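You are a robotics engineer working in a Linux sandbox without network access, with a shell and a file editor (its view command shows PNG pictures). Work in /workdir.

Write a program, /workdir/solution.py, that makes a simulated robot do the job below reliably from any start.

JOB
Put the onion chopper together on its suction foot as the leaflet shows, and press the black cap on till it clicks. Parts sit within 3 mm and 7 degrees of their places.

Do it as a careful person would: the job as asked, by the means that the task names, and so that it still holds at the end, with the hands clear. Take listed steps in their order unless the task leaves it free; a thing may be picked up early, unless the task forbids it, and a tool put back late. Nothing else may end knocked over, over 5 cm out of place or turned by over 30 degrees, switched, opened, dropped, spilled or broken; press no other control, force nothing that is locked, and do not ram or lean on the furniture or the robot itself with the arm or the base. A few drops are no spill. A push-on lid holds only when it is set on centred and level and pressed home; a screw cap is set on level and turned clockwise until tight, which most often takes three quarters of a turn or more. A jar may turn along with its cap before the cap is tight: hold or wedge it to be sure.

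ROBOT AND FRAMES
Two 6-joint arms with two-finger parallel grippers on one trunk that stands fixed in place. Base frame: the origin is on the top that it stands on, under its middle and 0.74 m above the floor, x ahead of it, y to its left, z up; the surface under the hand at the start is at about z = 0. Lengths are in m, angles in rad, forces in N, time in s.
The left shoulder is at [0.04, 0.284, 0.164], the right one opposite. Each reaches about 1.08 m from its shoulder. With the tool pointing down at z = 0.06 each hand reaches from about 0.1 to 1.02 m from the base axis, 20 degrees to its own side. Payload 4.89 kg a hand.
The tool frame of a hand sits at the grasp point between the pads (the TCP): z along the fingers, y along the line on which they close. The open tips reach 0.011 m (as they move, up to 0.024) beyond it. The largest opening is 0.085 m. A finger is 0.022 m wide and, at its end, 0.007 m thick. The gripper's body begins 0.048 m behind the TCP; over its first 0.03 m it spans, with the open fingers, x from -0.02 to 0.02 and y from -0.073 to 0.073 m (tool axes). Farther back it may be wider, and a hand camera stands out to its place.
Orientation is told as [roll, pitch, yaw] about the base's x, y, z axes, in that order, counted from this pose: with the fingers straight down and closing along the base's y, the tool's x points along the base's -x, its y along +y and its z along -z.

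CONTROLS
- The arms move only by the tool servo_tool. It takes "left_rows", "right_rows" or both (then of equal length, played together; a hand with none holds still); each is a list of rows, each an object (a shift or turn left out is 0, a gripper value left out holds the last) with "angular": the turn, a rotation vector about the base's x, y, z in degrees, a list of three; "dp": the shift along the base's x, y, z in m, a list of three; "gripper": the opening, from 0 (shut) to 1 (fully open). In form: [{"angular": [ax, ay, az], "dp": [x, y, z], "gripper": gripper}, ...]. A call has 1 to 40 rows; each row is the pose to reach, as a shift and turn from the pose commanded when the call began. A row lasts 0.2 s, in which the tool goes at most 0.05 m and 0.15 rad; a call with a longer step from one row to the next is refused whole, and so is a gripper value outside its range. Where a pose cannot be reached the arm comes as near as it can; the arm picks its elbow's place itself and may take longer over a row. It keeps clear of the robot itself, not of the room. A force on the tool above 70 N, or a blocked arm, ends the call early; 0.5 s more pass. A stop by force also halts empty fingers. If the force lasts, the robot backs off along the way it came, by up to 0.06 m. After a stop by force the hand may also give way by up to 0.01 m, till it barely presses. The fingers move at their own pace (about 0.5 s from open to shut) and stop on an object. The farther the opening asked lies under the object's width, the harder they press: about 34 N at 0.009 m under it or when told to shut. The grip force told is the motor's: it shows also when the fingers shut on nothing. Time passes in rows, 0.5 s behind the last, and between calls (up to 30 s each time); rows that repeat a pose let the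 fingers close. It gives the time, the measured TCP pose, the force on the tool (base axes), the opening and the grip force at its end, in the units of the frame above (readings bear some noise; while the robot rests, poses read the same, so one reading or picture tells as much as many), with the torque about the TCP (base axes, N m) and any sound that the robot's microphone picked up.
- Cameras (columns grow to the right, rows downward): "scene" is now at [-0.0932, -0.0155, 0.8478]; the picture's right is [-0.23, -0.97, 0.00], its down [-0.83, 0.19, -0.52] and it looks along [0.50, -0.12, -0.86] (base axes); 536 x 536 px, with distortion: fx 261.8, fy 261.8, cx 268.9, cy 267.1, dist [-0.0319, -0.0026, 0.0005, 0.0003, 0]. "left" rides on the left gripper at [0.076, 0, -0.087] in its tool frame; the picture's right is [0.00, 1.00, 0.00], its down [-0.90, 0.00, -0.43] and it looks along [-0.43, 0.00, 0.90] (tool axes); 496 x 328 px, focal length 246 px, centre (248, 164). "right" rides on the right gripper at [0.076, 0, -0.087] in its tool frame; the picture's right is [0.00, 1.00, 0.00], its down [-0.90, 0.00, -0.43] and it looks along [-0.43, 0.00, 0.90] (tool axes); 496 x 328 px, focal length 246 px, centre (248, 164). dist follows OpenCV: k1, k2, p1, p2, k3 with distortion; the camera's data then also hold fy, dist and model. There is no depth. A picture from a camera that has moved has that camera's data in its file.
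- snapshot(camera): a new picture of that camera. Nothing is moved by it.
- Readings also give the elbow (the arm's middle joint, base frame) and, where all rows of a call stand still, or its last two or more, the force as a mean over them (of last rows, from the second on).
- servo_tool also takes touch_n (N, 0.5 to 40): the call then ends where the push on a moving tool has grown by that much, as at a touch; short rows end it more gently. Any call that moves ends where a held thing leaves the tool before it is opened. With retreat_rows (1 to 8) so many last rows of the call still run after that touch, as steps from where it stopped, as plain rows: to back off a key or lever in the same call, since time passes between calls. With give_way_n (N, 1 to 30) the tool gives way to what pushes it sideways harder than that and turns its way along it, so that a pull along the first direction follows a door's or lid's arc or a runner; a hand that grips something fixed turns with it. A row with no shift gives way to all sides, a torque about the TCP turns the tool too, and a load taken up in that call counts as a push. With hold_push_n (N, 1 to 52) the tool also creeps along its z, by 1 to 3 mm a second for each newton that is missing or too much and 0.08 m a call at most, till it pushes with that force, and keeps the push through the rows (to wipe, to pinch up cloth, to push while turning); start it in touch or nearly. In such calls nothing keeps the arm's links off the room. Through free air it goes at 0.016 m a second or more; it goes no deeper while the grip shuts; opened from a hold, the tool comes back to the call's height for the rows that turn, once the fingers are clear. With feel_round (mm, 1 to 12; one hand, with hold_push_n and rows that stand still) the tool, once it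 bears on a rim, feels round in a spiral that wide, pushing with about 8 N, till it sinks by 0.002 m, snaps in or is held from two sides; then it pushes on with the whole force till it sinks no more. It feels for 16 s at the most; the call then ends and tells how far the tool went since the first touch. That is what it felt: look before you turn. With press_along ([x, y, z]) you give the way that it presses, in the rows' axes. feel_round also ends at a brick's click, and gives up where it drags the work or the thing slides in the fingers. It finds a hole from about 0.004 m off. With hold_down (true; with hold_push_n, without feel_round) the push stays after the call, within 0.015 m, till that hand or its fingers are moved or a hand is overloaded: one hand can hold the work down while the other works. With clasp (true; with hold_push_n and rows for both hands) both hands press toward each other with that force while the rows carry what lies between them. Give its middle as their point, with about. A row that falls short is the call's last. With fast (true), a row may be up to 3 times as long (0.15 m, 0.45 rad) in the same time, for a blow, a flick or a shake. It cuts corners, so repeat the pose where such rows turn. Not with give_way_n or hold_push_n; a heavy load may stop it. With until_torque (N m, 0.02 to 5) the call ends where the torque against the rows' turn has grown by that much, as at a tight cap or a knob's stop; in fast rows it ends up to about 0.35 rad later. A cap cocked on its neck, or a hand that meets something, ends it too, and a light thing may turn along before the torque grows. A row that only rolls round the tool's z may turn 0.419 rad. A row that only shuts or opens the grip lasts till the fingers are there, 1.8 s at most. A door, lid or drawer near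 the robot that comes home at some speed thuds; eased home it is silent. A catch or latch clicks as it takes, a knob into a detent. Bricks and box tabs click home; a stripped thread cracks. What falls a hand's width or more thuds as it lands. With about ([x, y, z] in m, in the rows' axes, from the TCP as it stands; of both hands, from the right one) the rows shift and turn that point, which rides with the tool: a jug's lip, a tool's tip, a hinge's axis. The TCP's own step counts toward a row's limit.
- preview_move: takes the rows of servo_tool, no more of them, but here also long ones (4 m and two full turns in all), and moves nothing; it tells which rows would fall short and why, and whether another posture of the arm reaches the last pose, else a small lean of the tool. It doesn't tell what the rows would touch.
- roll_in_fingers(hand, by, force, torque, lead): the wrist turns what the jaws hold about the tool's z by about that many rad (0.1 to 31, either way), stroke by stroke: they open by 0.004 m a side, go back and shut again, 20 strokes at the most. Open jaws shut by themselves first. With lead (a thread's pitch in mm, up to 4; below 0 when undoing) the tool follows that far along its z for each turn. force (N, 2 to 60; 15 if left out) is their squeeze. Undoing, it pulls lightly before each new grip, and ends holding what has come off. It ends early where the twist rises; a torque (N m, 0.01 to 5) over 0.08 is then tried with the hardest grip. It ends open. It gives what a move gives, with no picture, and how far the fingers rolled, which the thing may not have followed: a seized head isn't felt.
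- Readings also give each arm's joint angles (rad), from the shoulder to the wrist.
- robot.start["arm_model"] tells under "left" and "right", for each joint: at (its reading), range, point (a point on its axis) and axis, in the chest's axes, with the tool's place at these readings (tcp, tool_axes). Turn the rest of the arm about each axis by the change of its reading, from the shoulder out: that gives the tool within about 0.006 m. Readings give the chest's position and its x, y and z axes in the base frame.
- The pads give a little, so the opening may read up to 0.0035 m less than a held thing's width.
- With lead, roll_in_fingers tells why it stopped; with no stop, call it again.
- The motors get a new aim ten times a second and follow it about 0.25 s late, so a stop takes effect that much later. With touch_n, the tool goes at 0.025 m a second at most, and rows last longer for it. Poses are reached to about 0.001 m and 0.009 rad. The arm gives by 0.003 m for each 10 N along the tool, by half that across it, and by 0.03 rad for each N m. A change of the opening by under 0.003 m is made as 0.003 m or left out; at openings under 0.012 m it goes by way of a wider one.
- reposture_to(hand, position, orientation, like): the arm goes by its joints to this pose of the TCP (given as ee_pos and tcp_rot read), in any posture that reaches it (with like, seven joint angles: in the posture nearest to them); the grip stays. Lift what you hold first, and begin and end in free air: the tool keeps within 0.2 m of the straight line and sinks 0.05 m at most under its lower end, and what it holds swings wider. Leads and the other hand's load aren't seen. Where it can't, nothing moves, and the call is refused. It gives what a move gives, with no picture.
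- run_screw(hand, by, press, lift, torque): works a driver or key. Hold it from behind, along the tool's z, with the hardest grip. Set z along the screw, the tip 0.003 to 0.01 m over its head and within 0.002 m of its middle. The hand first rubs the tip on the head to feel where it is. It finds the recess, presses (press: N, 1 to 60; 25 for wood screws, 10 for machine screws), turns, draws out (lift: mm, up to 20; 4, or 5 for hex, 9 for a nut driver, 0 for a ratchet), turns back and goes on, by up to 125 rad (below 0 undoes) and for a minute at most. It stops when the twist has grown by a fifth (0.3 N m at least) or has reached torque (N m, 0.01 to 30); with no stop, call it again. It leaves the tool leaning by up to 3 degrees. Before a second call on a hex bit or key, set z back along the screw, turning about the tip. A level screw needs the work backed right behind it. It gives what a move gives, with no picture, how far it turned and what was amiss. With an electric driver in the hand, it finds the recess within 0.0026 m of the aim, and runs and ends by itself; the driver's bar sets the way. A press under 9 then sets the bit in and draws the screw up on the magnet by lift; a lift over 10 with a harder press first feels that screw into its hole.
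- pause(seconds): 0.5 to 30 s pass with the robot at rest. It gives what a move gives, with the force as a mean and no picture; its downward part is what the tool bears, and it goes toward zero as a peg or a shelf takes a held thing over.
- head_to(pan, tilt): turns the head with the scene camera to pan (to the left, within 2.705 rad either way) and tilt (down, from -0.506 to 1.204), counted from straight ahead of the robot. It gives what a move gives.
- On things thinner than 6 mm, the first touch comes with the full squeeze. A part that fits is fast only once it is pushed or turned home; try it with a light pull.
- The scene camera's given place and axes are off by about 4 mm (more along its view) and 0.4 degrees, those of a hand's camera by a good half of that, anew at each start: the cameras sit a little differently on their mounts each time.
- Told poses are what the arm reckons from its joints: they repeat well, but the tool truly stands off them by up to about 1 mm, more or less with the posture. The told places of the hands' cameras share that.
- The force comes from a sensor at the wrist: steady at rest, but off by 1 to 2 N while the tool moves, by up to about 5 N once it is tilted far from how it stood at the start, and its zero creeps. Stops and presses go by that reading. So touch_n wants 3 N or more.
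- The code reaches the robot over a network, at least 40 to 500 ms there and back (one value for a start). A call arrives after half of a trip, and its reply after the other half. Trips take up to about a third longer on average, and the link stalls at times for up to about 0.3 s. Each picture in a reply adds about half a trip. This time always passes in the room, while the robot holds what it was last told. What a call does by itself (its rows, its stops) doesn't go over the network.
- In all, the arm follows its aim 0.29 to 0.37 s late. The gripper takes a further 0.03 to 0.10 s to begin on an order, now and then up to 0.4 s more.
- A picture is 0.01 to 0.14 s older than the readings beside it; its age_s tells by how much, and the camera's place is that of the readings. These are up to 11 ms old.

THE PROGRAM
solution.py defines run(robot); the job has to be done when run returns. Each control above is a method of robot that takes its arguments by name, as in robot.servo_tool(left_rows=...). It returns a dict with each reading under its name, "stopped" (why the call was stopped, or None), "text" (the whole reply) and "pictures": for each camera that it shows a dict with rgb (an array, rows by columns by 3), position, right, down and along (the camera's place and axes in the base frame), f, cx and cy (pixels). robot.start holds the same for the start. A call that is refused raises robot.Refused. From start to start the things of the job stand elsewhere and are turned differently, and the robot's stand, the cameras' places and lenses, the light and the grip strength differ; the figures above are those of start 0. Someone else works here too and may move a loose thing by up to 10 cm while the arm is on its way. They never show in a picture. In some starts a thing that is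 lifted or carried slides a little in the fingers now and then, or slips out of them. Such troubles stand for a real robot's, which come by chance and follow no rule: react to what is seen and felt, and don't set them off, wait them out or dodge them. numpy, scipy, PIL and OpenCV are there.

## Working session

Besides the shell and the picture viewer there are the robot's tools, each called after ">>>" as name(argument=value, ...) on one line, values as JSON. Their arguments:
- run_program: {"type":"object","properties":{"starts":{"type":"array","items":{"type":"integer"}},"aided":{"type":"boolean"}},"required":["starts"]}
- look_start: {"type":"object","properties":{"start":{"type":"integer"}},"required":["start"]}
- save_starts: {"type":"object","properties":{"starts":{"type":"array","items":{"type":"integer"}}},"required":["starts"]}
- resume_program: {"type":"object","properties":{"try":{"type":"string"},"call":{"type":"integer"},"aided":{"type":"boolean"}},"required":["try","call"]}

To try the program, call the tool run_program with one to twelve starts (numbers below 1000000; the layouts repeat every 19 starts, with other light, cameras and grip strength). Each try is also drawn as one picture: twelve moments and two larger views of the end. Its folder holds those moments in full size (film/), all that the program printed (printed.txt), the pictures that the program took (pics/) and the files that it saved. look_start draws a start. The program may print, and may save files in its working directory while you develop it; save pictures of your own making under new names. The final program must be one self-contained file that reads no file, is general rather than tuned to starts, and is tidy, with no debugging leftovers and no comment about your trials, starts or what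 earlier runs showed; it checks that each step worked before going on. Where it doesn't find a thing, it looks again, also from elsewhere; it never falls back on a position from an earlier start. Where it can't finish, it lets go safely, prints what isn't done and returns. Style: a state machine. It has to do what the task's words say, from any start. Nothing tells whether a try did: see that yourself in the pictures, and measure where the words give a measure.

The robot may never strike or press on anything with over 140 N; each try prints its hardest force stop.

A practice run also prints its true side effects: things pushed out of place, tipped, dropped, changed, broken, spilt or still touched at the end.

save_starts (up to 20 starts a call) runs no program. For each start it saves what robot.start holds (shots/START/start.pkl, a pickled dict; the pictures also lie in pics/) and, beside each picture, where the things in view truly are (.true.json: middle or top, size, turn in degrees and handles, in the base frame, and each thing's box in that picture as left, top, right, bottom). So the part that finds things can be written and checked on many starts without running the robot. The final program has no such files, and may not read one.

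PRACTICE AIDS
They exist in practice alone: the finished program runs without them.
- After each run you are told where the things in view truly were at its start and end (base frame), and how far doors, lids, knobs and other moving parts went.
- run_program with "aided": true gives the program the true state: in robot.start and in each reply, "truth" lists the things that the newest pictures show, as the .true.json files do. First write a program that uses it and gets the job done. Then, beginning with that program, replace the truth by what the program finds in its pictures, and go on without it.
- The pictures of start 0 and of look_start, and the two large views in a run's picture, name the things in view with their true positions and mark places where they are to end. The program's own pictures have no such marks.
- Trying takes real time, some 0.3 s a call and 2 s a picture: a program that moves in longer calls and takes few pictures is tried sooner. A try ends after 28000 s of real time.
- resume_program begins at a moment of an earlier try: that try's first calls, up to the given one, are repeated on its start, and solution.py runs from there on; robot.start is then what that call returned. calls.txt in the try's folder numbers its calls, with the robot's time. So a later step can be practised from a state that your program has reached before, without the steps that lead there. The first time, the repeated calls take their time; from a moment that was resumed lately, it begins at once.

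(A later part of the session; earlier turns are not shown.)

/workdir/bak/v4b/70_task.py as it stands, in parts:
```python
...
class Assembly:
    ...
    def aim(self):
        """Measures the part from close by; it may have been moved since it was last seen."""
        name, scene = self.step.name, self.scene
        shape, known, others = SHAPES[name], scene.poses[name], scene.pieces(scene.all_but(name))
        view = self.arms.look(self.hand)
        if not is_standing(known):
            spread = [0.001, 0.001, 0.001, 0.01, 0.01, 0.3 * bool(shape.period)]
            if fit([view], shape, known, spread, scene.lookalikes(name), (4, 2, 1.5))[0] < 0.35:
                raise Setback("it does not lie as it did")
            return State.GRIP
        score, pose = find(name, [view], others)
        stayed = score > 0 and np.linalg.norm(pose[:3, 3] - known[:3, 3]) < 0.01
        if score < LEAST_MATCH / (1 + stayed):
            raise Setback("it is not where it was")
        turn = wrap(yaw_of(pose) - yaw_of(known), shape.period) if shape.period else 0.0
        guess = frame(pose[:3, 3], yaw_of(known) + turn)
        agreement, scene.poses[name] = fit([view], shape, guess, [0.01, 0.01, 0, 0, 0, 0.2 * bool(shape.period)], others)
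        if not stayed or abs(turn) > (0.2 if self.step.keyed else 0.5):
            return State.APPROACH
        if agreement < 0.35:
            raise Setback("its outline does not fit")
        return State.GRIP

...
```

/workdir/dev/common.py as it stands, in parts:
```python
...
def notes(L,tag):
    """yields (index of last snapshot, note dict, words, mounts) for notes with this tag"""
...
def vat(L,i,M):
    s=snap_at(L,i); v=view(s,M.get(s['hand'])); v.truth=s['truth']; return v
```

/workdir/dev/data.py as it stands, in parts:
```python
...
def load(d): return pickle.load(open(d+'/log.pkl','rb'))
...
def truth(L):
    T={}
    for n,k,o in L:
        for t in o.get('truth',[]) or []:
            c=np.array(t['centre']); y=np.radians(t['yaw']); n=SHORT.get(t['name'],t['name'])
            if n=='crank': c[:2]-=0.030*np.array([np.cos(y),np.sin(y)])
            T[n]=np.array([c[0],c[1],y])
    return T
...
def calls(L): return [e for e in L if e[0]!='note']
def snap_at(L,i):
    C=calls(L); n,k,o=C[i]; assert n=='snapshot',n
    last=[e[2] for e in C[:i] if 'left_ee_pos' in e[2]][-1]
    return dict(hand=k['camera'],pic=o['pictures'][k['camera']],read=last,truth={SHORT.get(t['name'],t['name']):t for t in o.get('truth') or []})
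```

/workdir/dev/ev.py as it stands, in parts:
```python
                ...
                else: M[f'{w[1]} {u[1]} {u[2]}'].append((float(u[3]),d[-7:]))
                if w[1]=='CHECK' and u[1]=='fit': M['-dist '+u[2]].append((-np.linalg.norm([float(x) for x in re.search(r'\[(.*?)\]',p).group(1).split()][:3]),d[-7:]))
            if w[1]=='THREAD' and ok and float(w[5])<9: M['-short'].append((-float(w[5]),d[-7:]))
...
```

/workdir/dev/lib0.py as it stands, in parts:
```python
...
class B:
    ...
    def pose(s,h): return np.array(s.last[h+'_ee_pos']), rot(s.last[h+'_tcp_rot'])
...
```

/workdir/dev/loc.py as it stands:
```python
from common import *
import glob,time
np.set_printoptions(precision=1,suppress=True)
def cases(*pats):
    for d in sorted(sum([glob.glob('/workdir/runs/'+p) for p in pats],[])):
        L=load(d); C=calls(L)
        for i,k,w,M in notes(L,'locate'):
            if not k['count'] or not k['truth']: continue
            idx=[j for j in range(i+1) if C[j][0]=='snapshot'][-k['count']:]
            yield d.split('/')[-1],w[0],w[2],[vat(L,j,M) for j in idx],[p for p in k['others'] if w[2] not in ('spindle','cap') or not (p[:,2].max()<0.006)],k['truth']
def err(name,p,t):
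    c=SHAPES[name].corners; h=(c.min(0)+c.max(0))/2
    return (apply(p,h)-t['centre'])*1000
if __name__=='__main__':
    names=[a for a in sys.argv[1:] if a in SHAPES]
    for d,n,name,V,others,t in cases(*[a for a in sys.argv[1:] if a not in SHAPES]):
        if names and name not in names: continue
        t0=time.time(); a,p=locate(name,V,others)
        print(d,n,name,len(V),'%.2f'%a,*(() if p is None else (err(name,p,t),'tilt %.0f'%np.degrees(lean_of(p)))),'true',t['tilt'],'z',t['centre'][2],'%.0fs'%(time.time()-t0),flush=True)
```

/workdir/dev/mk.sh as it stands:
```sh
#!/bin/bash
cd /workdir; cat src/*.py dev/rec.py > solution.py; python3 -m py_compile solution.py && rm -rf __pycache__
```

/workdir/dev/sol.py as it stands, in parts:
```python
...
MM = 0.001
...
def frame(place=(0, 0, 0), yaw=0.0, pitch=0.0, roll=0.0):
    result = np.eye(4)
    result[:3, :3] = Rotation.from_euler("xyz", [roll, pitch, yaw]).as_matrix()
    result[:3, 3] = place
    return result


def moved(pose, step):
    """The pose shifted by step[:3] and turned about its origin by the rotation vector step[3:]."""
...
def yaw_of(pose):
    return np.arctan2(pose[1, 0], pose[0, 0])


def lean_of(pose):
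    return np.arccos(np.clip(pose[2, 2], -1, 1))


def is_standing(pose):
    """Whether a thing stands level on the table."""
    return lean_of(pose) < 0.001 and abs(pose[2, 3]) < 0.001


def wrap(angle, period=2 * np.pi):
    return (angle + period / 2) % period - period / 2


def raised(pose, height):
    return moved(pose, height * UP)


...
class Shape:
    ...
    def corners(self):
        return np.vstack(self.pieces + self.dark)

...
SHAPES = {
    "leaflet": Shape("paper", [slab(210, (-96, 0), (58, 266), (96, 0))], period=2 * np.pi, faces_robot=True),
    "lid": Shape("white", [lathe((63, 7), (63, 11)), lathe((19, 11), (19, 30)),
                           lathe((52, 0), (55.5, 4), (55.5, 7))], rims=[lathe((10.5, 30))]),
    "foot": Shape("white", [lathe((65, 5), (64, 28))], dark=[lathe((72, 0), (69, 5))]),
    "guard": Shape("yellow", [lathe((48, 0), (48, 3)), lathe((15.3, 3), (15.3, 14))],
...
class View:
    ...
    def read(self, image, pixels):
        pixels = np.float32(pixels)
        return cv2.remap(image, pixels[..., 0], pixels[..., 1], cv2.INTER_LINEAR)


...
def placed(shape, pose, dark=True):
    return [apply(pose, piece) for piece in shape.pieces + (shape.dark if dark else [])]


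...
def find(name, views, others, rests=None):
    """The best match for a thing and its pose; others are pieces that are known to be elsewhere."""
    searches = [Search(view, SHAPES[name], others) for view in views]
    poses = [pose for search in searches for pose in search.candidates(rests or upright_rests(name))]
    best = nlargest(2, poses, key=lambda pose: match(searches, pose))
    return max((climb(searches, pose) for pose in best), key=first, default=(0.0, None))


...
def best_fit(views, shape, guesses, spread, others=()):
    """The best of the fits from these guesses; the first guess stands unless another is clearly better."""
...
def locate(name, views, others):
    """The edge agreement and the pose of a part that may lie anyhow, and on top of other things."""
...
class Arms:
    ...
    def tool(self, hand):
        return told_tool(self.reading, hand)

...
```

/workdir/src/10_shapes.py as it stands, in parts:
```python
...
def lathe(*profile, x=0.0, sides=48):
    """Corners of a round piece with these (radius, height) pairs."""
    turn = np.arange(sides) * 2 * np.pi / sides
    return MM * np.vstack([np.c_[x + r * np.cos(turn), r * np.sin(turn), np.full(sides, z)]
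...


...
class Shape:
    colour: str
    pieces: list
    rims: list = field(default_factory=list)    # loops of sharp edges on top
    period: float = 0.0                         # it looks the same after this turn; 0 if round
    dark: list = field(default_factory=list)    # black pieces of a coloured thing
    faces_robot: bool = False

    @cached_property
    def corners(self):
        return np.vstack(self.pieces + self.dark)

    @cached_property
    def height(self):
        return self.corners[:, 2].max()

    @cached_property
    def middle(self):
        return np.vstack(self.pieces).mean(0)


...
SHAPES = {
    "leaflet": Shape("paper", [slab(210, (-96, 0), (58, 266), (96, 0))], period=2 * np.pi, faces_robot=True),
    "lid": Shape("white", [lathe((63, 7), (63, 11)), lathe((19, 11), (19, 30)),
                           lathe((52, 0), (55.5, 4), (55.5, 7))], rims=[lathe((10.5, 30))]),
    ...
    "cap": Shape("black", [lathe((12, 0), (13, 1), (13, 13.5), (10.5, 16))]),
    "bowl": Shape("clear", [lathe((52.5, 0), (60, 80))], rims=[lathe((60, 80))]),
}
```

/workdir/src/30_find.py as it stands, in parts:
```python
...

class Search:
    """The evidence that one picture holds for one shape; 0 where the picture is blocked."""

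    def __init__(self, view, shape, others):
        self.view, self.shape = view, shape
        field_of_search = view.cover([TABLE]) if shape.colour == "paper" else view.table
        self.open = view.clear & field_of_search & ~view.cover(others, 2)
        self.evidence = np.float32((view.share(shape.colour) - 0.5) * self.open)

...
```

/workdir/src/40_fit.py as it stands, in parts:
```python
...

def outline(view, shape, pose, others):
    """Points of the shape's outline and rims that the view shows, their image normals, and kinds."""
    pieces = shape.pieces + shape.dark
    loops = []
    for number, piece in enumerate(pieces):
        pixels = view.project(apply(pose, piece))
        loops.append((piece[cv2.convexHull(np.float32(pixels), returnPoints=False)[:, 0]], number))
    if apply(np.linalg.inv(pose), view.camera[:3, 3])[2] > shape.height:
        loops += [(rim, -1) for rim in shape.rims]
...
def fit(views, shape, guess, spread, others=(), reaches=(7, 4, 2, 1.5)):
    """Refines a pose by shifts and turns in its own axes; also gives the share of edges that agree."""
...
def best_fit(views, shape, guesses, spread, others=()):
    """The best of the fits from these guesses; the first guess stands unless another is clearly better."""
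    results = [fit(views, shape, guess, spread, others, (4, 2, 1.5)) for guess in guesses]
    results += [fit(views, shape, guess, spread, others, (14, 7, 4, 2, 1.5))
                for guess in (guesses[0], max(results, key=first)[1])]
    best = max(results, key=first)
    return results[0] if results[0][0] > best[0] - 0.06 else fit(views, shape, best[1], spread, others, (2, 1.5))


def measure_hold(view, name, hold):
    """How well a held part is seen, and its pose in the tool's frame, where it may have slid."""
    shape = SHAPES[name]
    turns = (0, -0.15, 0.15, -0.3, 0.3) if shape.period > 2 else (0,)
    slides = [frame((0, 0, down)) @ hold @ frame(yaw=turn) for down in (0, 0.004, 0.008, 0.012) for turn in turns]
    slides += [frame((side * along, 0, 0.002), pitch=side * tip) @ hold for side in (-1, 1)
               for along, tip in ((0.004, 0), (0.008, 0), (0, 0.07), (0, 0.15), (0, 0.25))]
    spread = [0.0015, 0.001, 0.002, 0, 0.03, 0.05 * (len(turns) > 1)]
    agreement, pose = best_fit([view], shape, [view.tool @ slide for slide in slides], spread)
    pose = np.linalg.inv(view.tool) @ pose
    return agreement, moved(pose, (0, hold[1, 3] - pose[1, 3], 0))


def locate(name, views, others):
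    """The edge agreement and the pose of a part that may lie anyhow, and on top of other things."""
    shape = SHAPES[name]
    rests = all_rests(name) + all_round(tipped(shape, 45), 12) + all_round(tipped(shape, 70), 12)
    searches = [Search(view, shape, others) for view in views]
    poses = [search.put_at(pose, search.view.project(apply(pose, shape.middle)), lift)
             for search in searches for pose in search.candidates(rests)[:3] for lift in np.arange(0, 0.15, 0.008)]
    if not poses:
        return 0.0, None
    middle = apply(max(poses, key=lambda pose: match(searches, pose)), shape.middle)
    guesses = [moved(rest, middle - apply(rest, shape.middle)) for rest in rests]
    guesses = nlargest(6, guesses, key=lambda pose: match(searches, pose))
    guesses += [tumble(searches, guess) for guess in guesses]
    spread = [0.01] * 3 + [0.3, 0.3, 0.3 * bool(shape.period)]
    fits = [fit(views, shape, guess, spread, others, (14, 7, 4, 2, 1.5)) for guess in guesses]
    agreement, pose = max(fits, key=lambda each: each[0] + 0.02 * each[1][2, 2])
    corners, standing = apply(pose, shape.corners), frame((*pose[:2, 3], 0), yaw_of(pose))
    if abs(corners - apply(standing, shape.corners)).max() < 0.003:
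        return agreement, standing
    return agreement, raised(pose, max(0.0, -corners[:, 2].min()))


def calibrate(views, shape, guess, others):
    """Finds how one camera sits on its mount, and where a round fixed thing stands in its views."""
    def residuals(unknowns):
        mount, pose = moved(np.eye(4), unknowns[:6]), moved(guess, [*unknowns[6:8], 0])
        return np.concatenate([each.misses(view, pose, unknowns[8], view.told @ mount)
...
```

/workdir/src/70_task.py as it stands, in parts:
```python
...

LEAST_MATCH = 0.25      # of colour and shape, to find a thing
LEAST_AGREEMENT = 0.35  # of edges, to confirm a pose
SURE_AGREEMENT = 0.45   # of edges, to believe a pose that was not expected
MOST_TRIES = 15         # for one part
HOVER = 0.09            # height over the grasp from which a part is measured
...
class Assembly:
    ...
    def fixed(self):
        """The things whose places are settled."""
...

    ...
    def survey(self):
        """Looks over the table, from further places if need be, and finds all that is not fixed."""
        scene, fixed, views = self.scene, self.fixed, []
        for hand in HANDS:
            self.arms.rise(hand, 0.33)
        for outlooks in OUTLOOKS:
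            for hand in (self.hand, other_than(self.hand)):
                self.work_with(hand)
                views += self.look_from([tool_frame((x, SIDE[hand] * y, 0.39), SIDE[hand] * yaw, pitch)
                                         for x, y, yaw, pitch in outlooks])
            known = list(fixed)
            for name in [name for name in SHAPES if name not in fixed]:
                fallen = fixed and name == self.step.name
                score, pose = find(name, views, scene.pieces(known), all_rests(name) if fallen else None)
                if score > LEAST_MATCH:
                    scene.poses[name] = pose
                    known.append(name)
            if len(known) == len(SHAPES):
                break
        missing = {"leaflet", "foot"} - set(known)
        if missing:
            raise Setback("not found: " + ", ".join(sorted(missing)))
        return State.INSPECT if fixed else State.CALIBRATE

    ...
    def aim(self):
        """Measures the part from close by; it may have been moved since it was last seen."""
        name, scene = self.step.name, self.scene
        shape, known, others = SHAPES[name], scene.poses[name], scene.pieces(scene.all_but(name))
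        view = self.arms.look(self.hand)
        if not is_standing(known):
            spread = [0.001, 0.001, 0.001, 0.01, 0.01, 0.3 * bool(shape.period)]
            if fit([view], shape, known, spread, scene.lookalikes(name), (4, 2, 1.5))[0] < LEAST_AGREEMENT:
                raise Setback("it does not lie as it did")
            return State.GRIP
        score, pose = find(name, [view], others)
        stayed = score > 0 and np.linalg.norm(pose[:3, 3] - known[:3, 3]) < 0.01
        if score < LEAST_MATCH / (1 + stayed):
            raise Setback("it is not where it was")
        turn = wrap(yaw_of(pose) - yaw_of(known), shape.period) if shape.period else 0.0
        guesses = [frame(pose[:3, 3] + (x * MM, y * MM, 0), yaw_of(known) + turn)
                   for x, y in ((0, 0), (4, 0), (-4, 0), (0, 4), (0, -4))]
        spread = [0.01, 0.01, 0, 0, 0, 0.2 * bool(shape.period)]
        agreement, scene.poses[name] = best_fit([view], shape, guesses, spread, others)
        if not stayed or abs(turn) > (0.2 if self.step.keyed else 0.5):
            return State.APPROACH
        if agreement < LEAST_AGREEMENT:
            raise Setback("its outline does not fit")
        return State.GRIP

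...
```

View /workdir/pics/b.png

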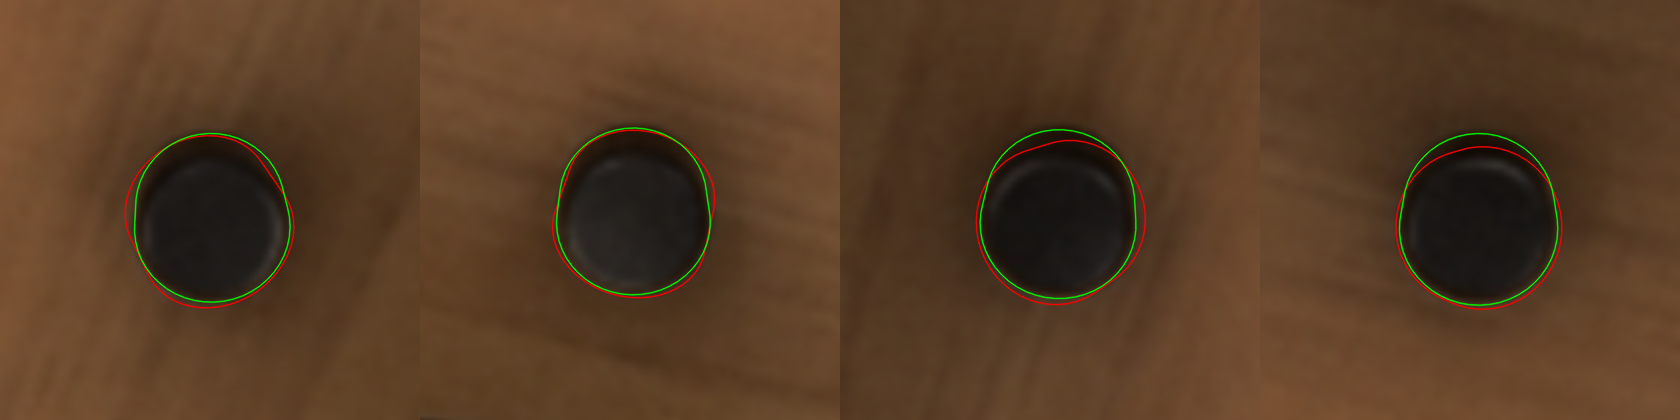

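```bash
cd /workdir/dev; cat > t27.py <<'E'
from common import *
from loc import *
from multiprocessing import Pool
def one(pat):
    out=[]; seen={}
    for d,n,name,V,others,t in cases(pat):
        key=(name,tuple(np.round(t['centre'],2)),t['tilt']//5); seen[key]=seen.get(key,0)+1
        if seen[key]>2: continue
        shape=SHAPES[name]
        a,p=locate(name,V,others)
        if p is None: continue
        s,g=find(name,V,others); a2,p2=0,p
        if g is not None:
            G=[moved(g,(x*MM,y*MM,0)) for x,y in ((0,0),(4,0),(-4,0),(0,4),(0,-4))]
            a2,p2=best_fit(V,shape,G,[0.01,0.01,0,0,0,0.2*bool(shape.period)],others)
        out.append('%s %s %-7s free %.2f e%4.0f tilt %3.0f %s| stand %.2f s %.2f e%4.0f | true %3d z %.0f'%(d[:3]+d[-3:],n,name,a,np.linalg.norm(err(name,p,t)),np.degrees(lean_of(p)),'S' if is_standing(p) else ' ',a2,s,np.linalg.norm(err(name,p2,t)),t['tilt'],t['centre'][2]*1000))
    return out
if __name__=='__main__':
    ds=sorted(d.split('/')[-1] for p in sys.argv[1:] for d in glob.glob('/workdir/runs/'+p))
    print('\n'.join(sum(Pool(2).map(one,ds,1),[])))
E
time timeout 570 python3 t27.py '022_*' '023_*' '024_*' '025_*' '026_*' > /tmp/t27.txt; wc -l /tmp/t27.txt; awk '{print}' /tmp/t27.txt | python3 -c "
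import sys,re
for l in sys.stdin:
    a,a2=map(float,re.search(r'free ([\d.]+).*stand ([\d.]+)',l).groups())
    S=' S|' in l
    if (S and a2<a-0.04) or (not S and a2>a-0.15): print(l,end='')
"
```

```text
77 /tmp/t27.txt
022t67 405 spacer  free 0.94 e   1 tilt   0 S| stand 0.83 s 0.71 e   1 | true   0 z 7
022t68 409 spacer  free 0.99 e   1 tilt   0 S| stand 0.85 s 0.66 e   1 | true   0 z 7
022t68 722 crank   free 0.85 e   1 tilt   0 S| stand 0.77 s 0.74 e   1 | true   0 z 22
023t76 106 bowl    free 0.38 e  17 tilt  38  | stand 0.27 s 0.20 e  17 | true   0 z 56
023t76 727 spacer  free 0.88 e   2 tilt   0 S| stand 0.78 s 0.70 e   2 | true 180 z 7
023t77 105 bowl    free 0.35 e  16 tilt  74  | stand 0.28 s 0.22 e  20 | true   0 z 56
023t77 149 spindle free 0.93 e   1 tilt   0 S| stand 0.88 s 0.77 e   1 | true   0 z 62
024t81 149 green   free 0.86 e   0 tilt   0 S| stand 0.62 s 0.82 e   1 | true   0 z 10
026106 179 spacer  free 0.95 e   1 tilt   0 S| stand 0.80 s 0.70 e   1 | true   0 z 7
026108 314 cap     free 0.77 e   4 tilt  18  | stand 0.93 s 0.55 e   1 | true   0 z 8
real	4m13.016s
user	8m11.889s
sys	0m1.706s
```

```bash
cd /workdir; python3 - <<'E'
def sub(f,a,b):
    f='src/'+f; s=open(f).read(); assert s.count(a)==1,(f,a,s.count(a)); open(f,'w').write(s.replace(a,b))
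sub('40_fit.py','''def measure_hold(view''','''def measure_standing(views, shape, guess, others):
    """How well a thing that stands on the table is seen, and its pose."""
    guesses = [moved(guess, (x * MM, y * MM, 0)) for x, y in ((0, 0), (4, 0), (-4, 0), (0, 4), (0, -4))]
    return best_fit(views, shape, guesses, [0.01, 0.01, 0, 0, 0, 0.2 * bool(shape.period)], others)


def measure_hold(view''')
sub('40_fit.py','''        return agreement, standing
    return agreement, raised(pose, max(0.0, -corners[:, 2].min()))
''','''        return agreement, standing
    score, standing = find(name, views, others)
    if score > LEAST_MATCH:
        upright = measure_standing(views, shape, standing, others)
        if upright[0] > agreement - CLEARLY_BETTER:
            return upright
    return agreement, raised(pose, max(0.0, -corners[:, 2].min()))
''')
sub('40_fit.py','''    return results[0] if results[0][0] > best[0] - 0.06 else fit(views, shape, best[1], spread, others, (2, 1.5))
''','''    if results[0][0] > best[0] - CLEARLY_BETTER:
        return results[0]
    return fit(views, shape, best[1], spread, others, (2, 1.5))
''')
sub('40_fit.py','''def outline(view, shape''','''# Shares of an outline that lie on edges in the picture.
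LEAST_AGREEMENT = 0.35      # to confirm a pose
SURE_AGREEMENT = 0.45       # to believe a pose that was not expected
CLEARLY_BETTER = 0.06


def outline(view, shape''')
sub('30_find.py','''class Search:''','''LEAST_MATCH = 0.25          # at which a thing counts as found


class Search:''')
sub('70_task.py','''LEAST_MATCH = 0.25      # of colour and shape, to find a thing
LEAST_AGREEMENT = 0.35  # of edges, to confirm a pose
SURE_AGREEMENT = 0.45   # of edges, to believe a pose that was not expected
''','')
sub('70_task.py','''        guesses = [frame(pose[:3, 3] + (x * MM, y * MM, 0), yaw_of(known) + turn)
                   for x, y in ((0, 0), (4, 0), (-4, 0), (0, 4), (0, -4))]
        spread = [0.01, 0.01, 0, 0, 0, 0.2 * bool(shape.period)]
        agreement, scene.poses[name] = best_fit([view], shape, guesses, spread, others)
''','''        guess = frame(pose[:3, 3], yaw_of(known) + turn)
        agreement, scene.poses[name] = measure_standing([view], shape, guess, others)
''')
E
cd dev; python3 loc.py '026_*'; sed -i "s/if w\[1\]=='CHECK' and u\[1\]=='fit'/if w[1]=='CHECK' and u[1]=='fit'/" ev.py; python3 ev.py '026_*' -m -q | tail -12; cd ..; dev/mk.sh; cp -r src bak/v5b
```

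```text
026_start103 179 spacer 4 0.99 [1.6 1.1 0. ] tilt 0 true 0 z 0.007 1s
026_start106 179 spacer 4 0.95 [ 0.7 -1.   0. ] tilt 0 true 0 z 0.007 1s
026_start108 314 cap 4 0.93 [-0.8 -0.4 -0. ] tilt 0 true 0 z 0.008 2s
026_start109 99 bowl 4 0.79 [-1.4  0.5  0. ] tilt 0 true 0 z 0.04 18s
026_start110 180 spacer 4 0.93 [ 0.4 -1.6  0. ] tilt 0 true 0 z 0.007 1s
SURVEY find: leaflet 0.33(111)/0.49, lid 0.75(104)/0.83, foot 0.78(101)/0.84, guard 0.68(108)/0.80, green 0.51(102)/0.65, orange 0.53(101)/0.67, spacer 0.52(100)/0.60, crank 0.50(101)/0.65, spindle 0.54(101)/0.65, cap 0.42(104)/0.51, bowl 0.30(111)/0.37
cal: cal 0.89(100)/0.91
AIM find: bowl 0.28(111)/0.39, spindle 0.49(108)/0.68, green 0.68(102)/0.72, spacer 0.53(109)/0.62, orange 0.58(102)/0.65, guard 0.60(105)/0.76, lid 0.66(109)/0.79, crank 0.53(109)/0.64, cap 0.37(109)/0.54
AIM bestfit: bowl 0.71(109)/0.89, spindle 0.86(103)/0.94, green 0.82(102)/0.90, spacer 0.73(109)/0.96, orange 0.82(109)/0.89, guard 0.93(108)/1.00, lid 0.94(100)/0.98, crank 0.74(108)/0.90, cap 0.83(104)/0.94
THREAD hold: bowl 0.69(103)/0.77, spindle 0.92(106)/0.99, green 0.68(107)/0.79, spacer 0.88(107)/0.96, orange 0.69(101)/0.77, guard 0.83(108)/0.89, lid 0.78(109)/0.94, crank 0.72(109)/0.85, cap 0.76(108)/0.95
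-short: -short -2.73(105)/-0.21
CHECK fit: bowl 0.63(107)/0.77, spindle 0.95(109)/0.98, green 0.82(109)/0.91, spacer 0.68(109)/0.83, orange 0.88(109)/0.93, guard 0.96(102)/0.98, lid 0.84(100)/0.88, crank 0.55(103)/0.69, cap 0.69(102)/0.84
-dist: bowl -1.39(105)/-0.81, spindle -1.96(109)/-1.27, green -2.60(109)/-1.22, spacer -1.72(111)/-1.02, orange -2.96(111)/-1.56, guard -2.06(102)/-0.93, lid -1.59(102)/-0.99, crank -3.57(105)/-1.84, cap -2.20(107)/-1.24
CHECK bestfit: shaft 0.45(102)/0.66
SET_DOWN hold: crank 0.68(101)/0.85
AIM fit: cap 0.76(108)/0.76
```

```bash
cd /workdir/dev; cat > t28.py <<'E'
from common import *
from multiprocessing import Pool
def one(d):
    L=load(d); C=calls(L)
    idx=[j for j in range(len(C)) if C[j][0]=='snapshot'][:6]
    V=[vat(L,j,{}) for j in idx]
    P={}; S={}
    for n in SHAPES:
        S[n],P[n]=find(n,V,[p for m in P for p in placed(SHAPES[m],P[m])])
    allp=[p for m in P for p in placed(SHAPES[m],P[m])]
    return d[-3:],S['bowl'],find('bowl',V,allp)[0],S['cap'],find('cap',V,allp)[0],S['spindle'],find('spindle',V,allp)[0]
if __name__=='__main__':
    R=Pool(2).map(one,sorted(sum([glob.glob('/workdir/runs/'+p) for p in sys.argv[1:]],[])))
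    a=np.array([r[1:] for r in R]); np.set_printoptions(precision=2,suppress=True,linewidth=200)
    for j,n in enumerate(['bowl','false','cap','false','spindle','false']): print(n,np.sort(a[:,j])[[0,1,2,len(a)//2,-3,-2,-1]],a[:,j].std().round(3))
E
time python3 t28.py '018_*' '020_*' '024_*' '025_*' '026_*'
```

```text
bowl [0.3  0.3  0.3  0.37 0.48 0.51 0.52] 0.06
false [0.01 0.01 0.01 0.04 0.11 0.12 0.13] 0.028
cap [0.37 0.37 0.38 0.49 0.57 0.57 0.58] 0.05
false [0.07 0.09 0.1  0.14 0.23 0.25 0.27] 0.045
spindle [0.43 0.5  0.52 0.63 0.72 0.72 0.74] 0.063
false [0.   0.   0.   0.   0.2  0.21 0.26] 0.071
real	6m18.166s
user	12m9.529s
sys	0m7.920s
```

```bash
cd /workdir; python3 - <<'E'
def sub(f,a,b):
    f='src/'+f; s=open(f).read(); assert s.count(a)==1,(f,a,s.count(a)); open(f,'w').write(s.replace(a,b))
sub('30_find.py','''LEAST_MATCH = 0.25          # at which a thing counts as found


''','')
sub('10_shapes.py','''    faces_robot: bool = False
''','''    faces_robot: bool = False
    least_match: float = 0.25                   # at which it counts as found
''')
sub('10_shapes.py','''(96, 0))], period=2 * np.pi, faces_robot=True),''','''(96, 0))], period=2 * np.pi,
                     faces_robot=True, least_match=0.2),''')
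sub('10_shapes.py','''rims=[lathe((60, 80))]),''','''rims=[lathe((60, 80))], least_match=0.18),''')
sub('40_fit.py','score > LEAST_MATCH','score > shape.least_match')
sub('70_task.py','if score > LEAST_MATCH:','if score > SHAPES[name].least_match:')
sub('70_task.py','score < LEAST_MATCH / (1 + stayed)','score < shape.least_match / (1 + stayed)')
sub('70_task.py','''            if len(known) == len(SHAPES):
                break
''','''            if len(known) == len(SHAPES) and self.tries < MOST_TRIES / 3:
                break
''')
sub('70_task.py','''"""Looks over the table, from further places if need be, and finds all that is not fixed."""''','''"""Finds all that is not fixed; looks from further places if a thing is missing or setbacks mount up."""''')
E
grep -n LEAST_MATCH src/*.py; dev/mk.sh; cp -r src bak/v5c
```

```text
(no output)
```

>>> run_program(starts=[112,113,114,115,116,117,118,119,120,121,122,123], aided=true)

```text
start 112: the program ran to its end; ended at 773 s after 338 calls; force stops 0; side effects: none; picture: runs/027_start112/film.png
truly, at the start (base frame, m): crank chopper bowl middle [0.416, -0.008, 0.04], turned 97.0 degrees; square spindle middle [0.188, 0.007, 0.062], turned 96.0 degrees; green paddle middle [0.355, 0.186, 0.01], turned -107.0 degrees; spacer ring middle [0.125, 0.012, 0.007], turned -84.0 degrees; orange paddle middle [0.106, 0.14, 0.01], turned 138.0 degrees; crank chopper lid middle [0.356, -0.425, 0.015], turned -9.0 degrees; crank middle [0.154, -0.216, 0.022], turned -31.0 degrees; spindle cap middle [0.445, -0.268, 0.008], turned -10.0 degrees; leaflet middle [0.651, -0.122, 0.133], turned -89.0 degrees
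truly, at the end (base frame, m): crank chopper bowl middle [0.321, -0.199, 0.056], turned 75.0 degrees; square spindle middle [0.321, -0.2, 0.082], turned 0.0 degrees; crank chopper lid middle [0.321, -0.199, 0.103], turned 36.0 degrees; crank middle [0.321, -0.23, 0.14], turned -89.0 degrees; spindle cap middle [0.321, -0.2, 0.143], turned -6.0 degrees
GRIP (spacer): the fingers did not shut to its width
The chopper is together and the cap has clicked.

start 113: the program ran to its end; ended at 613 s after 276 calls; force stops 0; side effects: none; picture: runs/027_start113/film.png
truly, at the start (base frame, m): crank chopper bowl middle [0.435, 0.144, 0.04], turned 131.0 degrees; square spindle middle [0.362, 0.39, 0.062], turned -2.0 degrees; green paddle middle [0.279, 0.274, 0.01], turned 95.0 degrees; spacer ring middle [0.603, 0.32, 0.007], turned 124.0 degrees; orange paddle middle [0.125, -0.035, 0.01], turned -87.0 degrees; splash guard middle [0.406, -0.371, 0.007], turned -104.0 degrees; crank chopper lid middle [0.17, -0.264, 0.015], turned -140.0 degrees; crank middle [0.451, -0.234, 0.022], turned -35.0 degrees; spindle cap middle [0.288, -0.121, 0.008], turned -61.0 degrees; leaflet middle [0.654, -0.149, 0.133], turned -88.0 degrees
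truly, at the end (base frame, m): crank chopper bowl middle [0.371, -0.049, 0.056], turned 109.0 degrees; square spindle middle [0.371, -0.049, 0.082], turned 1.0 degrees; crank chopper lid middle [0.371, -0.049, 0.103], turned -119.0 degrees; crank middle [0.372, -0.08, 0.14], turned -89.0 degrees; spindle cap middle [0.371, -0.049, 0.143], turned -34.0 degrees
The chopper is together and the cap has clicked.

start 114: the program ran to its end; ended at 608 s after 278 calls; force stops 0; side effects: none; picture: runs/027_start114/film.png
truly, at the start (base frame, m): crank chopper bowl middle [0.419, 0.071, 0.04], turned -106.0 degrees; square spindle middle [0.469, 0.315, 0.062], turned 71.0 degrees; green paddle middle [0.277, 0.166, 0.01], turned -116.0 degrees; spacer ring middle [0.432, 0.23, 0.007], turned 125.0 degrees; orange paddle middle [0.279, 0.045, 0.01], turned -51.0 degrees; splash guard middle [0.349, -0.417, 0.007], turned 165.0 degrees; crank chopper lid middle [0.189, -0.205, 0.015], turned -131.0 degrees; spindle cap middle [0.397, -0.042, 0.008], turned -56.0 degrees; leaflet middle [0.7, -0.231, 0.133], turned -91.0 degrees
truly, at the end (base frame, m): crank chopper bowl middle [0.37, -0.151, 0.056], turned -129.0 degrees; crank chopper lid middle [0.371, -0.151, 0.103], turned -109.0 degrees; crank middle [0.37, -0.182, 0.14], turned -91.0 degrees; spindle cap middle [0.371, -0.151, 0.143], turned -15.0 degrees
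The chopper is together and the cap has clicked.

start 115: the program ran to its end; ended at 636 s after 274 calls; force stops 0; side effects: none; picture: runs/027_start115/film.png
truly, at the start (base frame, m): crank chopper bowl middle [0.399, 0.073, 0.04], turned -114.0 degrees; square spindle middle [0.52, 0.082, 0.062], turned 107.0 degrees; green paddle middle [0.439, 0.333, 0.01], turned -122.0 degrees; spacer ring middle [0.226, 0.234, 0.007], turned 93.0 degrees; orange paddle middle [0.383, 0.245, 0.01], turned -179.0 degrees; splash guard middle [0.428, -0.525, 0.007], turned 34.0 degrees; crank chopper lid middle [0.445, -0.242, 0.015], turned 110.0 degrees; crank middle [0.134, -0.267, 0.022], turned -29.0 degrees; spindle cap middle [0.204, -0.14, 0.008], turned -12.0 degrees; leaflet middle [0.672, -0.002, 0.133], turned -95.0 degrees
truly, at the end (base frame, m): crank chopper bowl middle [0.37, -0.1, 0.056], turned -136.0 degrees; square spindle middle [0.37, -0.1, 0.082], turned -1.0 degrees; crank chopper lid middle [0.371, -0.1, 0.103], turned 132.0 degrees; crank middle [0.37, -0.131, 0.14], turned -90.0 degrees; spindle cap middle [0.37, -0.1, 0.143], turned -21.0 degrees
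The chopper is together and the cap has clicked.

start 116: the program ran to its end; ended at 598 s after 277 calls; force stops 0; side effects: none; picture: runs/027_start116/film.png
truly, at the start (base frame, m): crank chopper bowl middle [0.299, 0.13, 0.04], turned 9.0 degrees; square spindle middle [0.17, -0.039, 0.062], turned 112.0 degrees; green paddle middle [0.158, 0.043, 0.01], turned -156.0 degrees; spacer ring middle [0.399, 0.011, 0.007], turned 146.0 degrees; orange paddle middle [0.197, 0.319, 0.01], turned -90.0 degrees; crank chopper lid middle [0.367, -0.377, 0.015], turned -78.0 degrees; crank middle [0.163, -0.234, 0.022], turned 29.0 degrees; spindle cap middle [0.286, -0.044, 0.008], turned 14.0 degrees; leaflet middle [0.605, -0.132, 0.133], turned -92.0 degrees
truly, at the end (base frame, m): crank chopper bowl middle [0.269, -0.151, 0.056], turned -36.0 degrees; crank chopper lid middle [0.27, -0.151, 0.103], turned -33.0 degrees; crank middle [0.271, -0.182, 0.14], turned -89.0 degrees; spindle cap middle [0.27, -0.151, 0.143], turned 39.0 degrees
The chopper is together and the cap has clicked.

start 117: the program ran to its end; ended at 697 s after 294 calls; force stops 0; side effects: none; picture: runs/027_start117/film.png
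truly, at the start (base frame, m): crank chopper bowl middle [0.459, 0.011, 0.04], turned -145.0 degrees; square spindle middle [0.38, -0.323, 0.062], turned 9.0 degrees; green paddle middle [0.268, -0.047, 0.01], turned -180.0 degrees; spacer ring middle [0.514, 0.189, 0.007], turned 127.0 degrees; orange paddle middle [0.367, 0.184, 0.01], turned -143.0 degrees; splash guard middle [0.422, -0.58, 0.007], turned 47.0 degrees; crank chopper lid middle [0.225, -0.242, 0.015], turned -142.0 degrees; leaflet middle [0.691, -0.023, 0.133], turned -89.0 degrees
truly, at the end (base frame, m): crank chopper bowl middle [0.37, -0.15, 0.056], turned -168.0 degrees; crank chopper lid middle [0.371, -0.151, 0.103], turned -120.0 degrees; crank middle [0.371, -0.181, 0.14], turned -89.0 degrees; spindle cap middle [0.37, -0.15, 0.143], turned 103.0 degrees
The chopper is together and the cap has clicked.

start 118: the program ran to its end; ended at 563 s after 271 calls; force stops 0; side effects: none; picture: runs/027_start118/film.png
truly, at the start (base frame, m): crank chopper bowl middle [0.507, 0.222, 0.04], turned -96.0 degrees; square spindle middle [0.499, 0.336, 0.062], turned -65.0 degrees; green paddle middle [0.196, 0.139, 0.01], turned -50.0 degrees; spacer ring middle [0.285, 0.054, 0.007], turned -23.0 degrees; orange paddle middle [0.318, 0.284, 0.01], turned 133.0 degrees; splash guard middle [0.419, -0.389, 0.007], turned -172.0 degrees; crank chopper lid middle [0.372, -0.2, 0.015], turned 92.0 degrees; crank middle [0.163, -0.24, 0.022], turned 37.0 degrees; spindle cap middle [0.202, -0.062, 0.008], turned 23.0 degrees; leaflet middle [0.623, -0.175, 0.133], turned -87.0 degrees
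truly, at the end (base frame, m): crank chopper bowl middle [0.371, -0.049, 0.056], turned -141.0 degrees; square spindle middle [0.371, -0.049, 0.082], turned -91.0 degrees; crank chopper lid middle [0.371, -0.049, 0.103], turned 115.0 degrees; crank middle [0.37, -0.08, 0.14], turned -91.0 degrees; spindle cap middle [0.371, -0.049, 0.143], turned 21.0 degrees
The chopper is together and the cap has clicked.

start 119: the program ran to its end; ended at 672 s after 277 calls; force stops 0; side effects: none; picture: runs/027_start119/film.png
truly, at the start (base frame, m): crank chopper bowl middle [0.412, 0.104, 0.04], turned -14.0 degrees; square spindle middle [0.303, 0.175, 0.062], turned 97.0 degrees; green paddle middle [0.157, 0.008, 0.01], turned 170.0 degrees; spacer ring middle [0.193, 0.137, 0.007], turned 82.0 degrees; orange paddle middle [0.484, 0.305, 0.01], turned -122.0 degrees; splash guard middle [0.48, -0.407, 0.007], turned 150.0 degrees; crank chopper lid middle [0.405, -0.227, 0.015], turned 51.0 degrees; crank middle [0.247, -0.367, 0.022], turned 61.0 degrees; spindle cap middle [0.247, -0.14, 0.008], turned 64.0 degrees; leaflet middle [0.677, -0.019, 0.133], turned -85.0 degrees
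truly, at the end (base frame, m): crank chopper bowl middle [0.371, -0.05, 0.056], turned -37.0 degrees; square spindle middle [0.371, -0.05, 0.082], turned -180.0 degrees; crank chopper lid middle [0.371, -0.05, 0.103], turned 73.0 degrees; crank middle [0.372, -0.08, 0.14], turned -89.0 degrees; spindle cap middle [0.371, -0.05, 0.143], turned 86.0 degrees
The chopper is together and the cap has clicked.

start 120: the program ran to its end; ended at 783 s after 360 calls; force stops 0; side effects: none; picture: runs/027_start120/film.png
truly, at the start (base frame, m): crank chopper bowl middle [0.145, 0.031, 0.04], turned 72.0 degrees; square spindle middle [0.415, 0.0, 0.062], turned 155.0 degrees; green paddle middle [0.243, 0.339, 0.01], turned -105.0 degrees; spacer ring middle [0.314, 0.211, 0.007], turned 0.0 degrees; orange paddle middle [0.578, 0.261, 0.01], turned 83.0 degrees; splash guard middle [0.483, -0.476, 0.007], turned -96.0 degrees; crank chopper lid middle [0.333, -0.205, 0.015], turned -57.0 degrees; spindle cap middle [0.306, -0.415, 0.008], turned 113.0 degrees; leaflet middle [0.636, -0.083, 0.133], turned -87.0 degrees
truly, at the end (base frame, m): crank chopper bowl middle [0.321, -0.049, 0.056], turned 140.0 degrees; square spindle middle [0.321, -0.049, 0.082], turned 180.0 degrees; crank chopper lid middle [0.321, -0.049, 0.103], turned -34.0 degrees; crank middle [0.321, -0.08, 0.14], turned -91.0 degrees; spindle cap middle [0.321, -0.049, 0.143], turned -176.0 degrees
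GRIP (cap): the fingers did not shut to its width
The chopper is together and the cap has clicked.

start 121: the program ran to its end; ended at 560 s after 270 calls; force stops 0; side effects: none; picture: runs/027_start121/film.png
truly, at the start (base frame, m): crank chopper bowl middle [0.448, 0.134, 0.04], turned -143.0 degrees; square spindle middle [0.183, 0.033, 0.062], turned -163.0 degrees; green paddle middle [0.272, 0.15, 0.01], turned -102.0 degrees; spacer ring middle [0.372, 0.405, 0.007], turned -87.0 degrees; orange paddle middle [0.419, 0.315, 0.01], turned 105.0 degrees; splash guard middle [0.619, -0.302, 0.007], turned 18.0 degrees; crank chopper lid middle [0.465, -0.219, 0.015], turned 79.0 degrees; crank middle [0.158, -0.145, 0.022], turned -155.0 degrees; spindle cap middle [0.328, -0.202, 0.008], turned -87.0 degrees; leaflet middle [0.678, 0.014, 0.133], turned -89.0 degrees
truly, at the end (base frame, m): crank chopper bowl middle [0.37, -0.05, 0.056], turned -166.0 degrees; square spindle middle [0.371, -0.049, 0.082], turned 90.0 degrees; green paddle middle [0.371, -0.049, 0.036], turned -90.0 degrees; spacer ring middle [0.371, -0.049, 0.053], turned -149.0 degrees; orange paddle middle [0.371, -0.049, 0.07], turned 180.0 degrees; splash guard middle [0.371, -0.049, 0.087], turned 62.0 degrees; crank chopper lid middle [0.371, -0.049, 0.103], turned 124.0 degrees; crank middle [0.371, -0.08, 0.14], turned -90.0 degrees; spindle cap middle [0.371, -0.049, 0.143], turned -67.0 degrees
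The chopper is together and the cap has clicked.

start 122: the program ran to its end; ended at 701 s after 281 calls; force stops 0; side effects: none; picture: runs/027_start122/film.png
truly, at the start (base frame, m): crank chopper bowl middle [0.217, 0.0, 0.04], turned 80.0 degrees; square spindle middle [0.474, -0.057, 0.062], turned -178.0 degrees; green paddle middle [0.26, 0.18, 0.01], turned -84.0 degrees; spacer ring middle [0.463, 0.059, 0.007], turned -166.0 degrees; orange paddle middle [0.373, 0.249, 0.01], turned -72.0 degrees; splash guard middle [0.33, -0.393, 0.007], turned 28.0 degrees; crank chopper lid middle [0.424, -0.204, 0.015], turned -72.0 degrees; crank middle [0.197, -0.331, 0.022], turned 15.0 degrees; spindle cap middle [0.298, -0.2, 0.008], turned 160.0 degrees; leaflet middle [0.626, -0.092, 0.133], turned -87.0 degrees
truly, at the end (base frame, m): crank chopper bowl middle [0.371, -0.049, 0.056], turned 80.0 degrees; square spindle middle [0.371, -0.049, 0.082], turned 180.0 degrees; crank chopper lid middle [0.371, -0.049, 0.103], turned -51.0 degrees; crank middle [0.371, -0.08, 0.14], turned -90.0 degrees; spindle cap middle [0.371, -0.049, 0.143], turned 161.0 degrees
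The chopper is together and the cap has clicked.

start 123: the program ran to its end; ended at 806 s after 334 calls; force stops 0; side effects: none; picture: runs/027_start123/film.png
truly, at the start (base frame, m): crank chopper bowl middle [0.371, 0.127, 0.04], turned 62.0 degrees; square spindle middle [0.247, 0.019, 0.062], turned 28.0 degrees; green paddle middle [0.237, 0.174, 0.01], turned 61.0 degrees; spacer ring middle [0.38, 0.288, 0.007], turned 16.0 degrees; orange paddle middle [0.273, 0.314, 0.01], turned 83.0 degrees; splash guard middle [0.379, -0.252, 0.007], turned 170.0 degrees; crank chopper lid middle [0.285, -0.407, 0.015], turned -70.0 degrees; crank middle [0.1, -0.142, 0.022], turned 13.0 degrees; spindle cap middle [0.179, -0.253, 0.008], turned 34.0 degrees; leaflet middle [0.673, -0.053, 0.133], turned -92.0 degrees
truly, at the end (base frame, m): crank chopper bowl middle [0.37, -0.05, 0.056], turned 39.0 degrees; crank chopper lid middle [0.37, -0.05, 0.103], turned -35.0 degrees; crank middle [0.368, -0.081, 0.14], turned -93.0 degrees; spindle cap middle [0.37, -0.05, 0.143], turned 56.0 degrees
GRIP (crank): the fingers did not shut to its width
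The chopper is together and the cap has clicked.
```

```bash
cd /workdir/dev; cat > t29.py <<'E'
from common import *
np.set_printoptions(precision=1,suppress=True)
for d in sorted(sum([glob.glob('/workdir/runs/'+p) for p in sys.argv[1:]],[])):
    L=load(d); s=d[-3:]
    H=[(i,k,w,M) for i,k,w,M in notes(L,'hold') if w[2]=='crank']
    i,k,w,M=H[-1]; v=vat(L,i,M); a,p=measure_hold(v,'crank',k['hold']); t=v.truth['crank']
    s+=' nominal %.1f measured %.1f |'%tuple(np.degrees(wrap(yaw_of(v.tool@h)-np.radians(t['yaw']))) for h in (k['hold'],p))
    F=[(i,k,w,M) for i,k,w,M in notes(L,'fit') if w[2]=='crank']
    i,k,w,M=F[-1]; v=vat(L,i,M); t=v.truth['crank']
    s+=' check meas %.1f true %.0f |'%(np.degrees(yaw_of(k['pose'])),t['yaw'])
    C=calls(L); j=[j for j in range(len(C)) if C[j][0]=='snapshot'][-1]; t=snap_at(L,j)['truth']
    print(s,'end',t['crank']['yaw'],(np.array(t['crank']['centre'])-t['cap']['centre'])[:2]*1000)
E
python3 t29.py '026_*' '027_*' '025_*'; cat ../start0/pics/000_scene.json | head -30; ls ../shots | head -3; ls ../shots/*/pics | head -8
```

```text
t91 nominal -0.3 measured -0.4 | check meas -90.8 true -91 | end -91.0 [  0. -31.]
t92 nominal 0.5 measured -0.1 | check meas -91.8 true -92 | end -92.0 [ -1. -31.]
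t93 nominal -0.1 measured 0.4 | check meas -89.7 true -90 | end -89.0 [  1. -30.]
t94 nominal 0.5 measured 0.3 | check meas -90.2 true -90 | end -89.0 [  0. -30.]
t95 nominal 1.8 measured 0.0 | check meas -92.7 true -93 | end -92.0 [ -1. -31.]
t96 nominal 0.0 measured 0.3 | check meas -89.1 true -89 | end -90.0 [  0. -31.]
t97 nominal -1.0 measured -0.5 | check meas -89.6 true -90 | end -89.0 [  0. -31.]
t98 nominal -1.9 measured -0.5 | check meas -90.5 true -90 | end -89.0 [  0. -30.]
t99 nominal 1.2 measured 0.4 | check meas -91.5 true -91 | end -91.0 [  0. -30.]
100 nominal 0.5 measured 0.4 | check meas -88.6 true -89 | end -89.0 [  1. -30.]
101 nominal -0.8 measured -0.0 | check meas -89.7 true -90 | end -89.0 [  1. -31.]
102 nominal 0.4 measured 0.1 | check meas -91.8 true -92 | end -92.0 [ -1. -30.]
103 nominal -0.5 measured -0.5 | check meas -90.7 true -90 | end -90.0 [  0. -30.]
104 nominal -1.4 measured -0.6 | check meas -89.7 true -90 | end -89.0 [  1. -31.]
105 nominal 2.8 measured -0.3 | check meas -88.8 true -89 | end -90.0 [  0. -30.]
106 nominal -0.3 measured -0.6 | check meas -91.1 true -91 | end -90.0 [  0. -31.]
107 nominal 0.2 measured 0.1 | check meas -92.1 true -92 | end -91.0 [ -1. -31.]
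108 nominal 0.7 measured 0.1 | check meas -91.1 true -91 | end -91.0 [  0. -31.]
109 nominal -0.3 measured -0.4 | check meas -93.1 true -93 | end -92.0 [  0. -31.]
110 nominal 0.5 measured -0.1 | check meas -90.4 true -90 | end -90.0 [  0. -31.]
111 nominal 0.6 measured 0.1 | check meas -90.2 true -90 | end -91.0 [  0. -30.]
112 nominal -0.2 measured -0.1 | check meas -90.3 true -90 | end -89.0 [  0. -30.]
113 nominal -0.8 measured -0.1 | check meas -90.3 true -90 | end -89.0 [  1. -31.]
114 nominal 0.3 measured 0.4 | check meas -89.8 true -91 | end -91.0 [ -1. -31.]
115 nominal 0.1 measured -0.5 | check meas -90.0 true -90 | end -90.0 [  0. -31.]
116 nominal -0.8 measured -0.5 | check meas -88.9 true -89 | end -89.0 [  1. -31.]
117 nominal 1.0 measured 0.5 | check meas -90.0 true -90 | end -89.0 [  1. -31.]
118 nominal 1.3 measured 0.1 | check meas -90.9 true -91 | end -91.0 [ -1. -31.]
119 nominal -1.1 measured -0.0 | check meas -89.6 true -89 | end -89.0 [  1. -30.]
120 nominal -0.6 measured -0.7 | check meas -90.3 true -90 | end -91.0 [  0. -31.]
121 nominal 0.1 measured 0.6 | check meas -90.1 true -90 | end -90.0 [  0. -31.]
122 nominal 0.5 measured 0.3 | check meas -90.6 true -91 | end -90.0 [  0. -31.]
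123 nominal -0.1 measured -0.1 | check meas -94.4 true -94 | end -93.0 [ -2. -31.]
{"position": [-0.0932, -0.0155, 0.8478], "right": [-0.2256, -0.9742, 0.0], "down": [-0.8337, 0.193, -0.5174], "along": [0.504, -0.1167, -0.8558], "f": 261.8, "cx": 268.9, "cy": 267.1, "fy": 261.8, "dist": [-0.0319, -0.0026, 0.0005, 0.0003, 0], "model": "radial", "age_s": 0.045}0
1
10
../shots/0/pics:
000_left.json
000_left.png
000_left.true.json
000_right.json
000_right.png
000_right.true.json
000_scene.json
```

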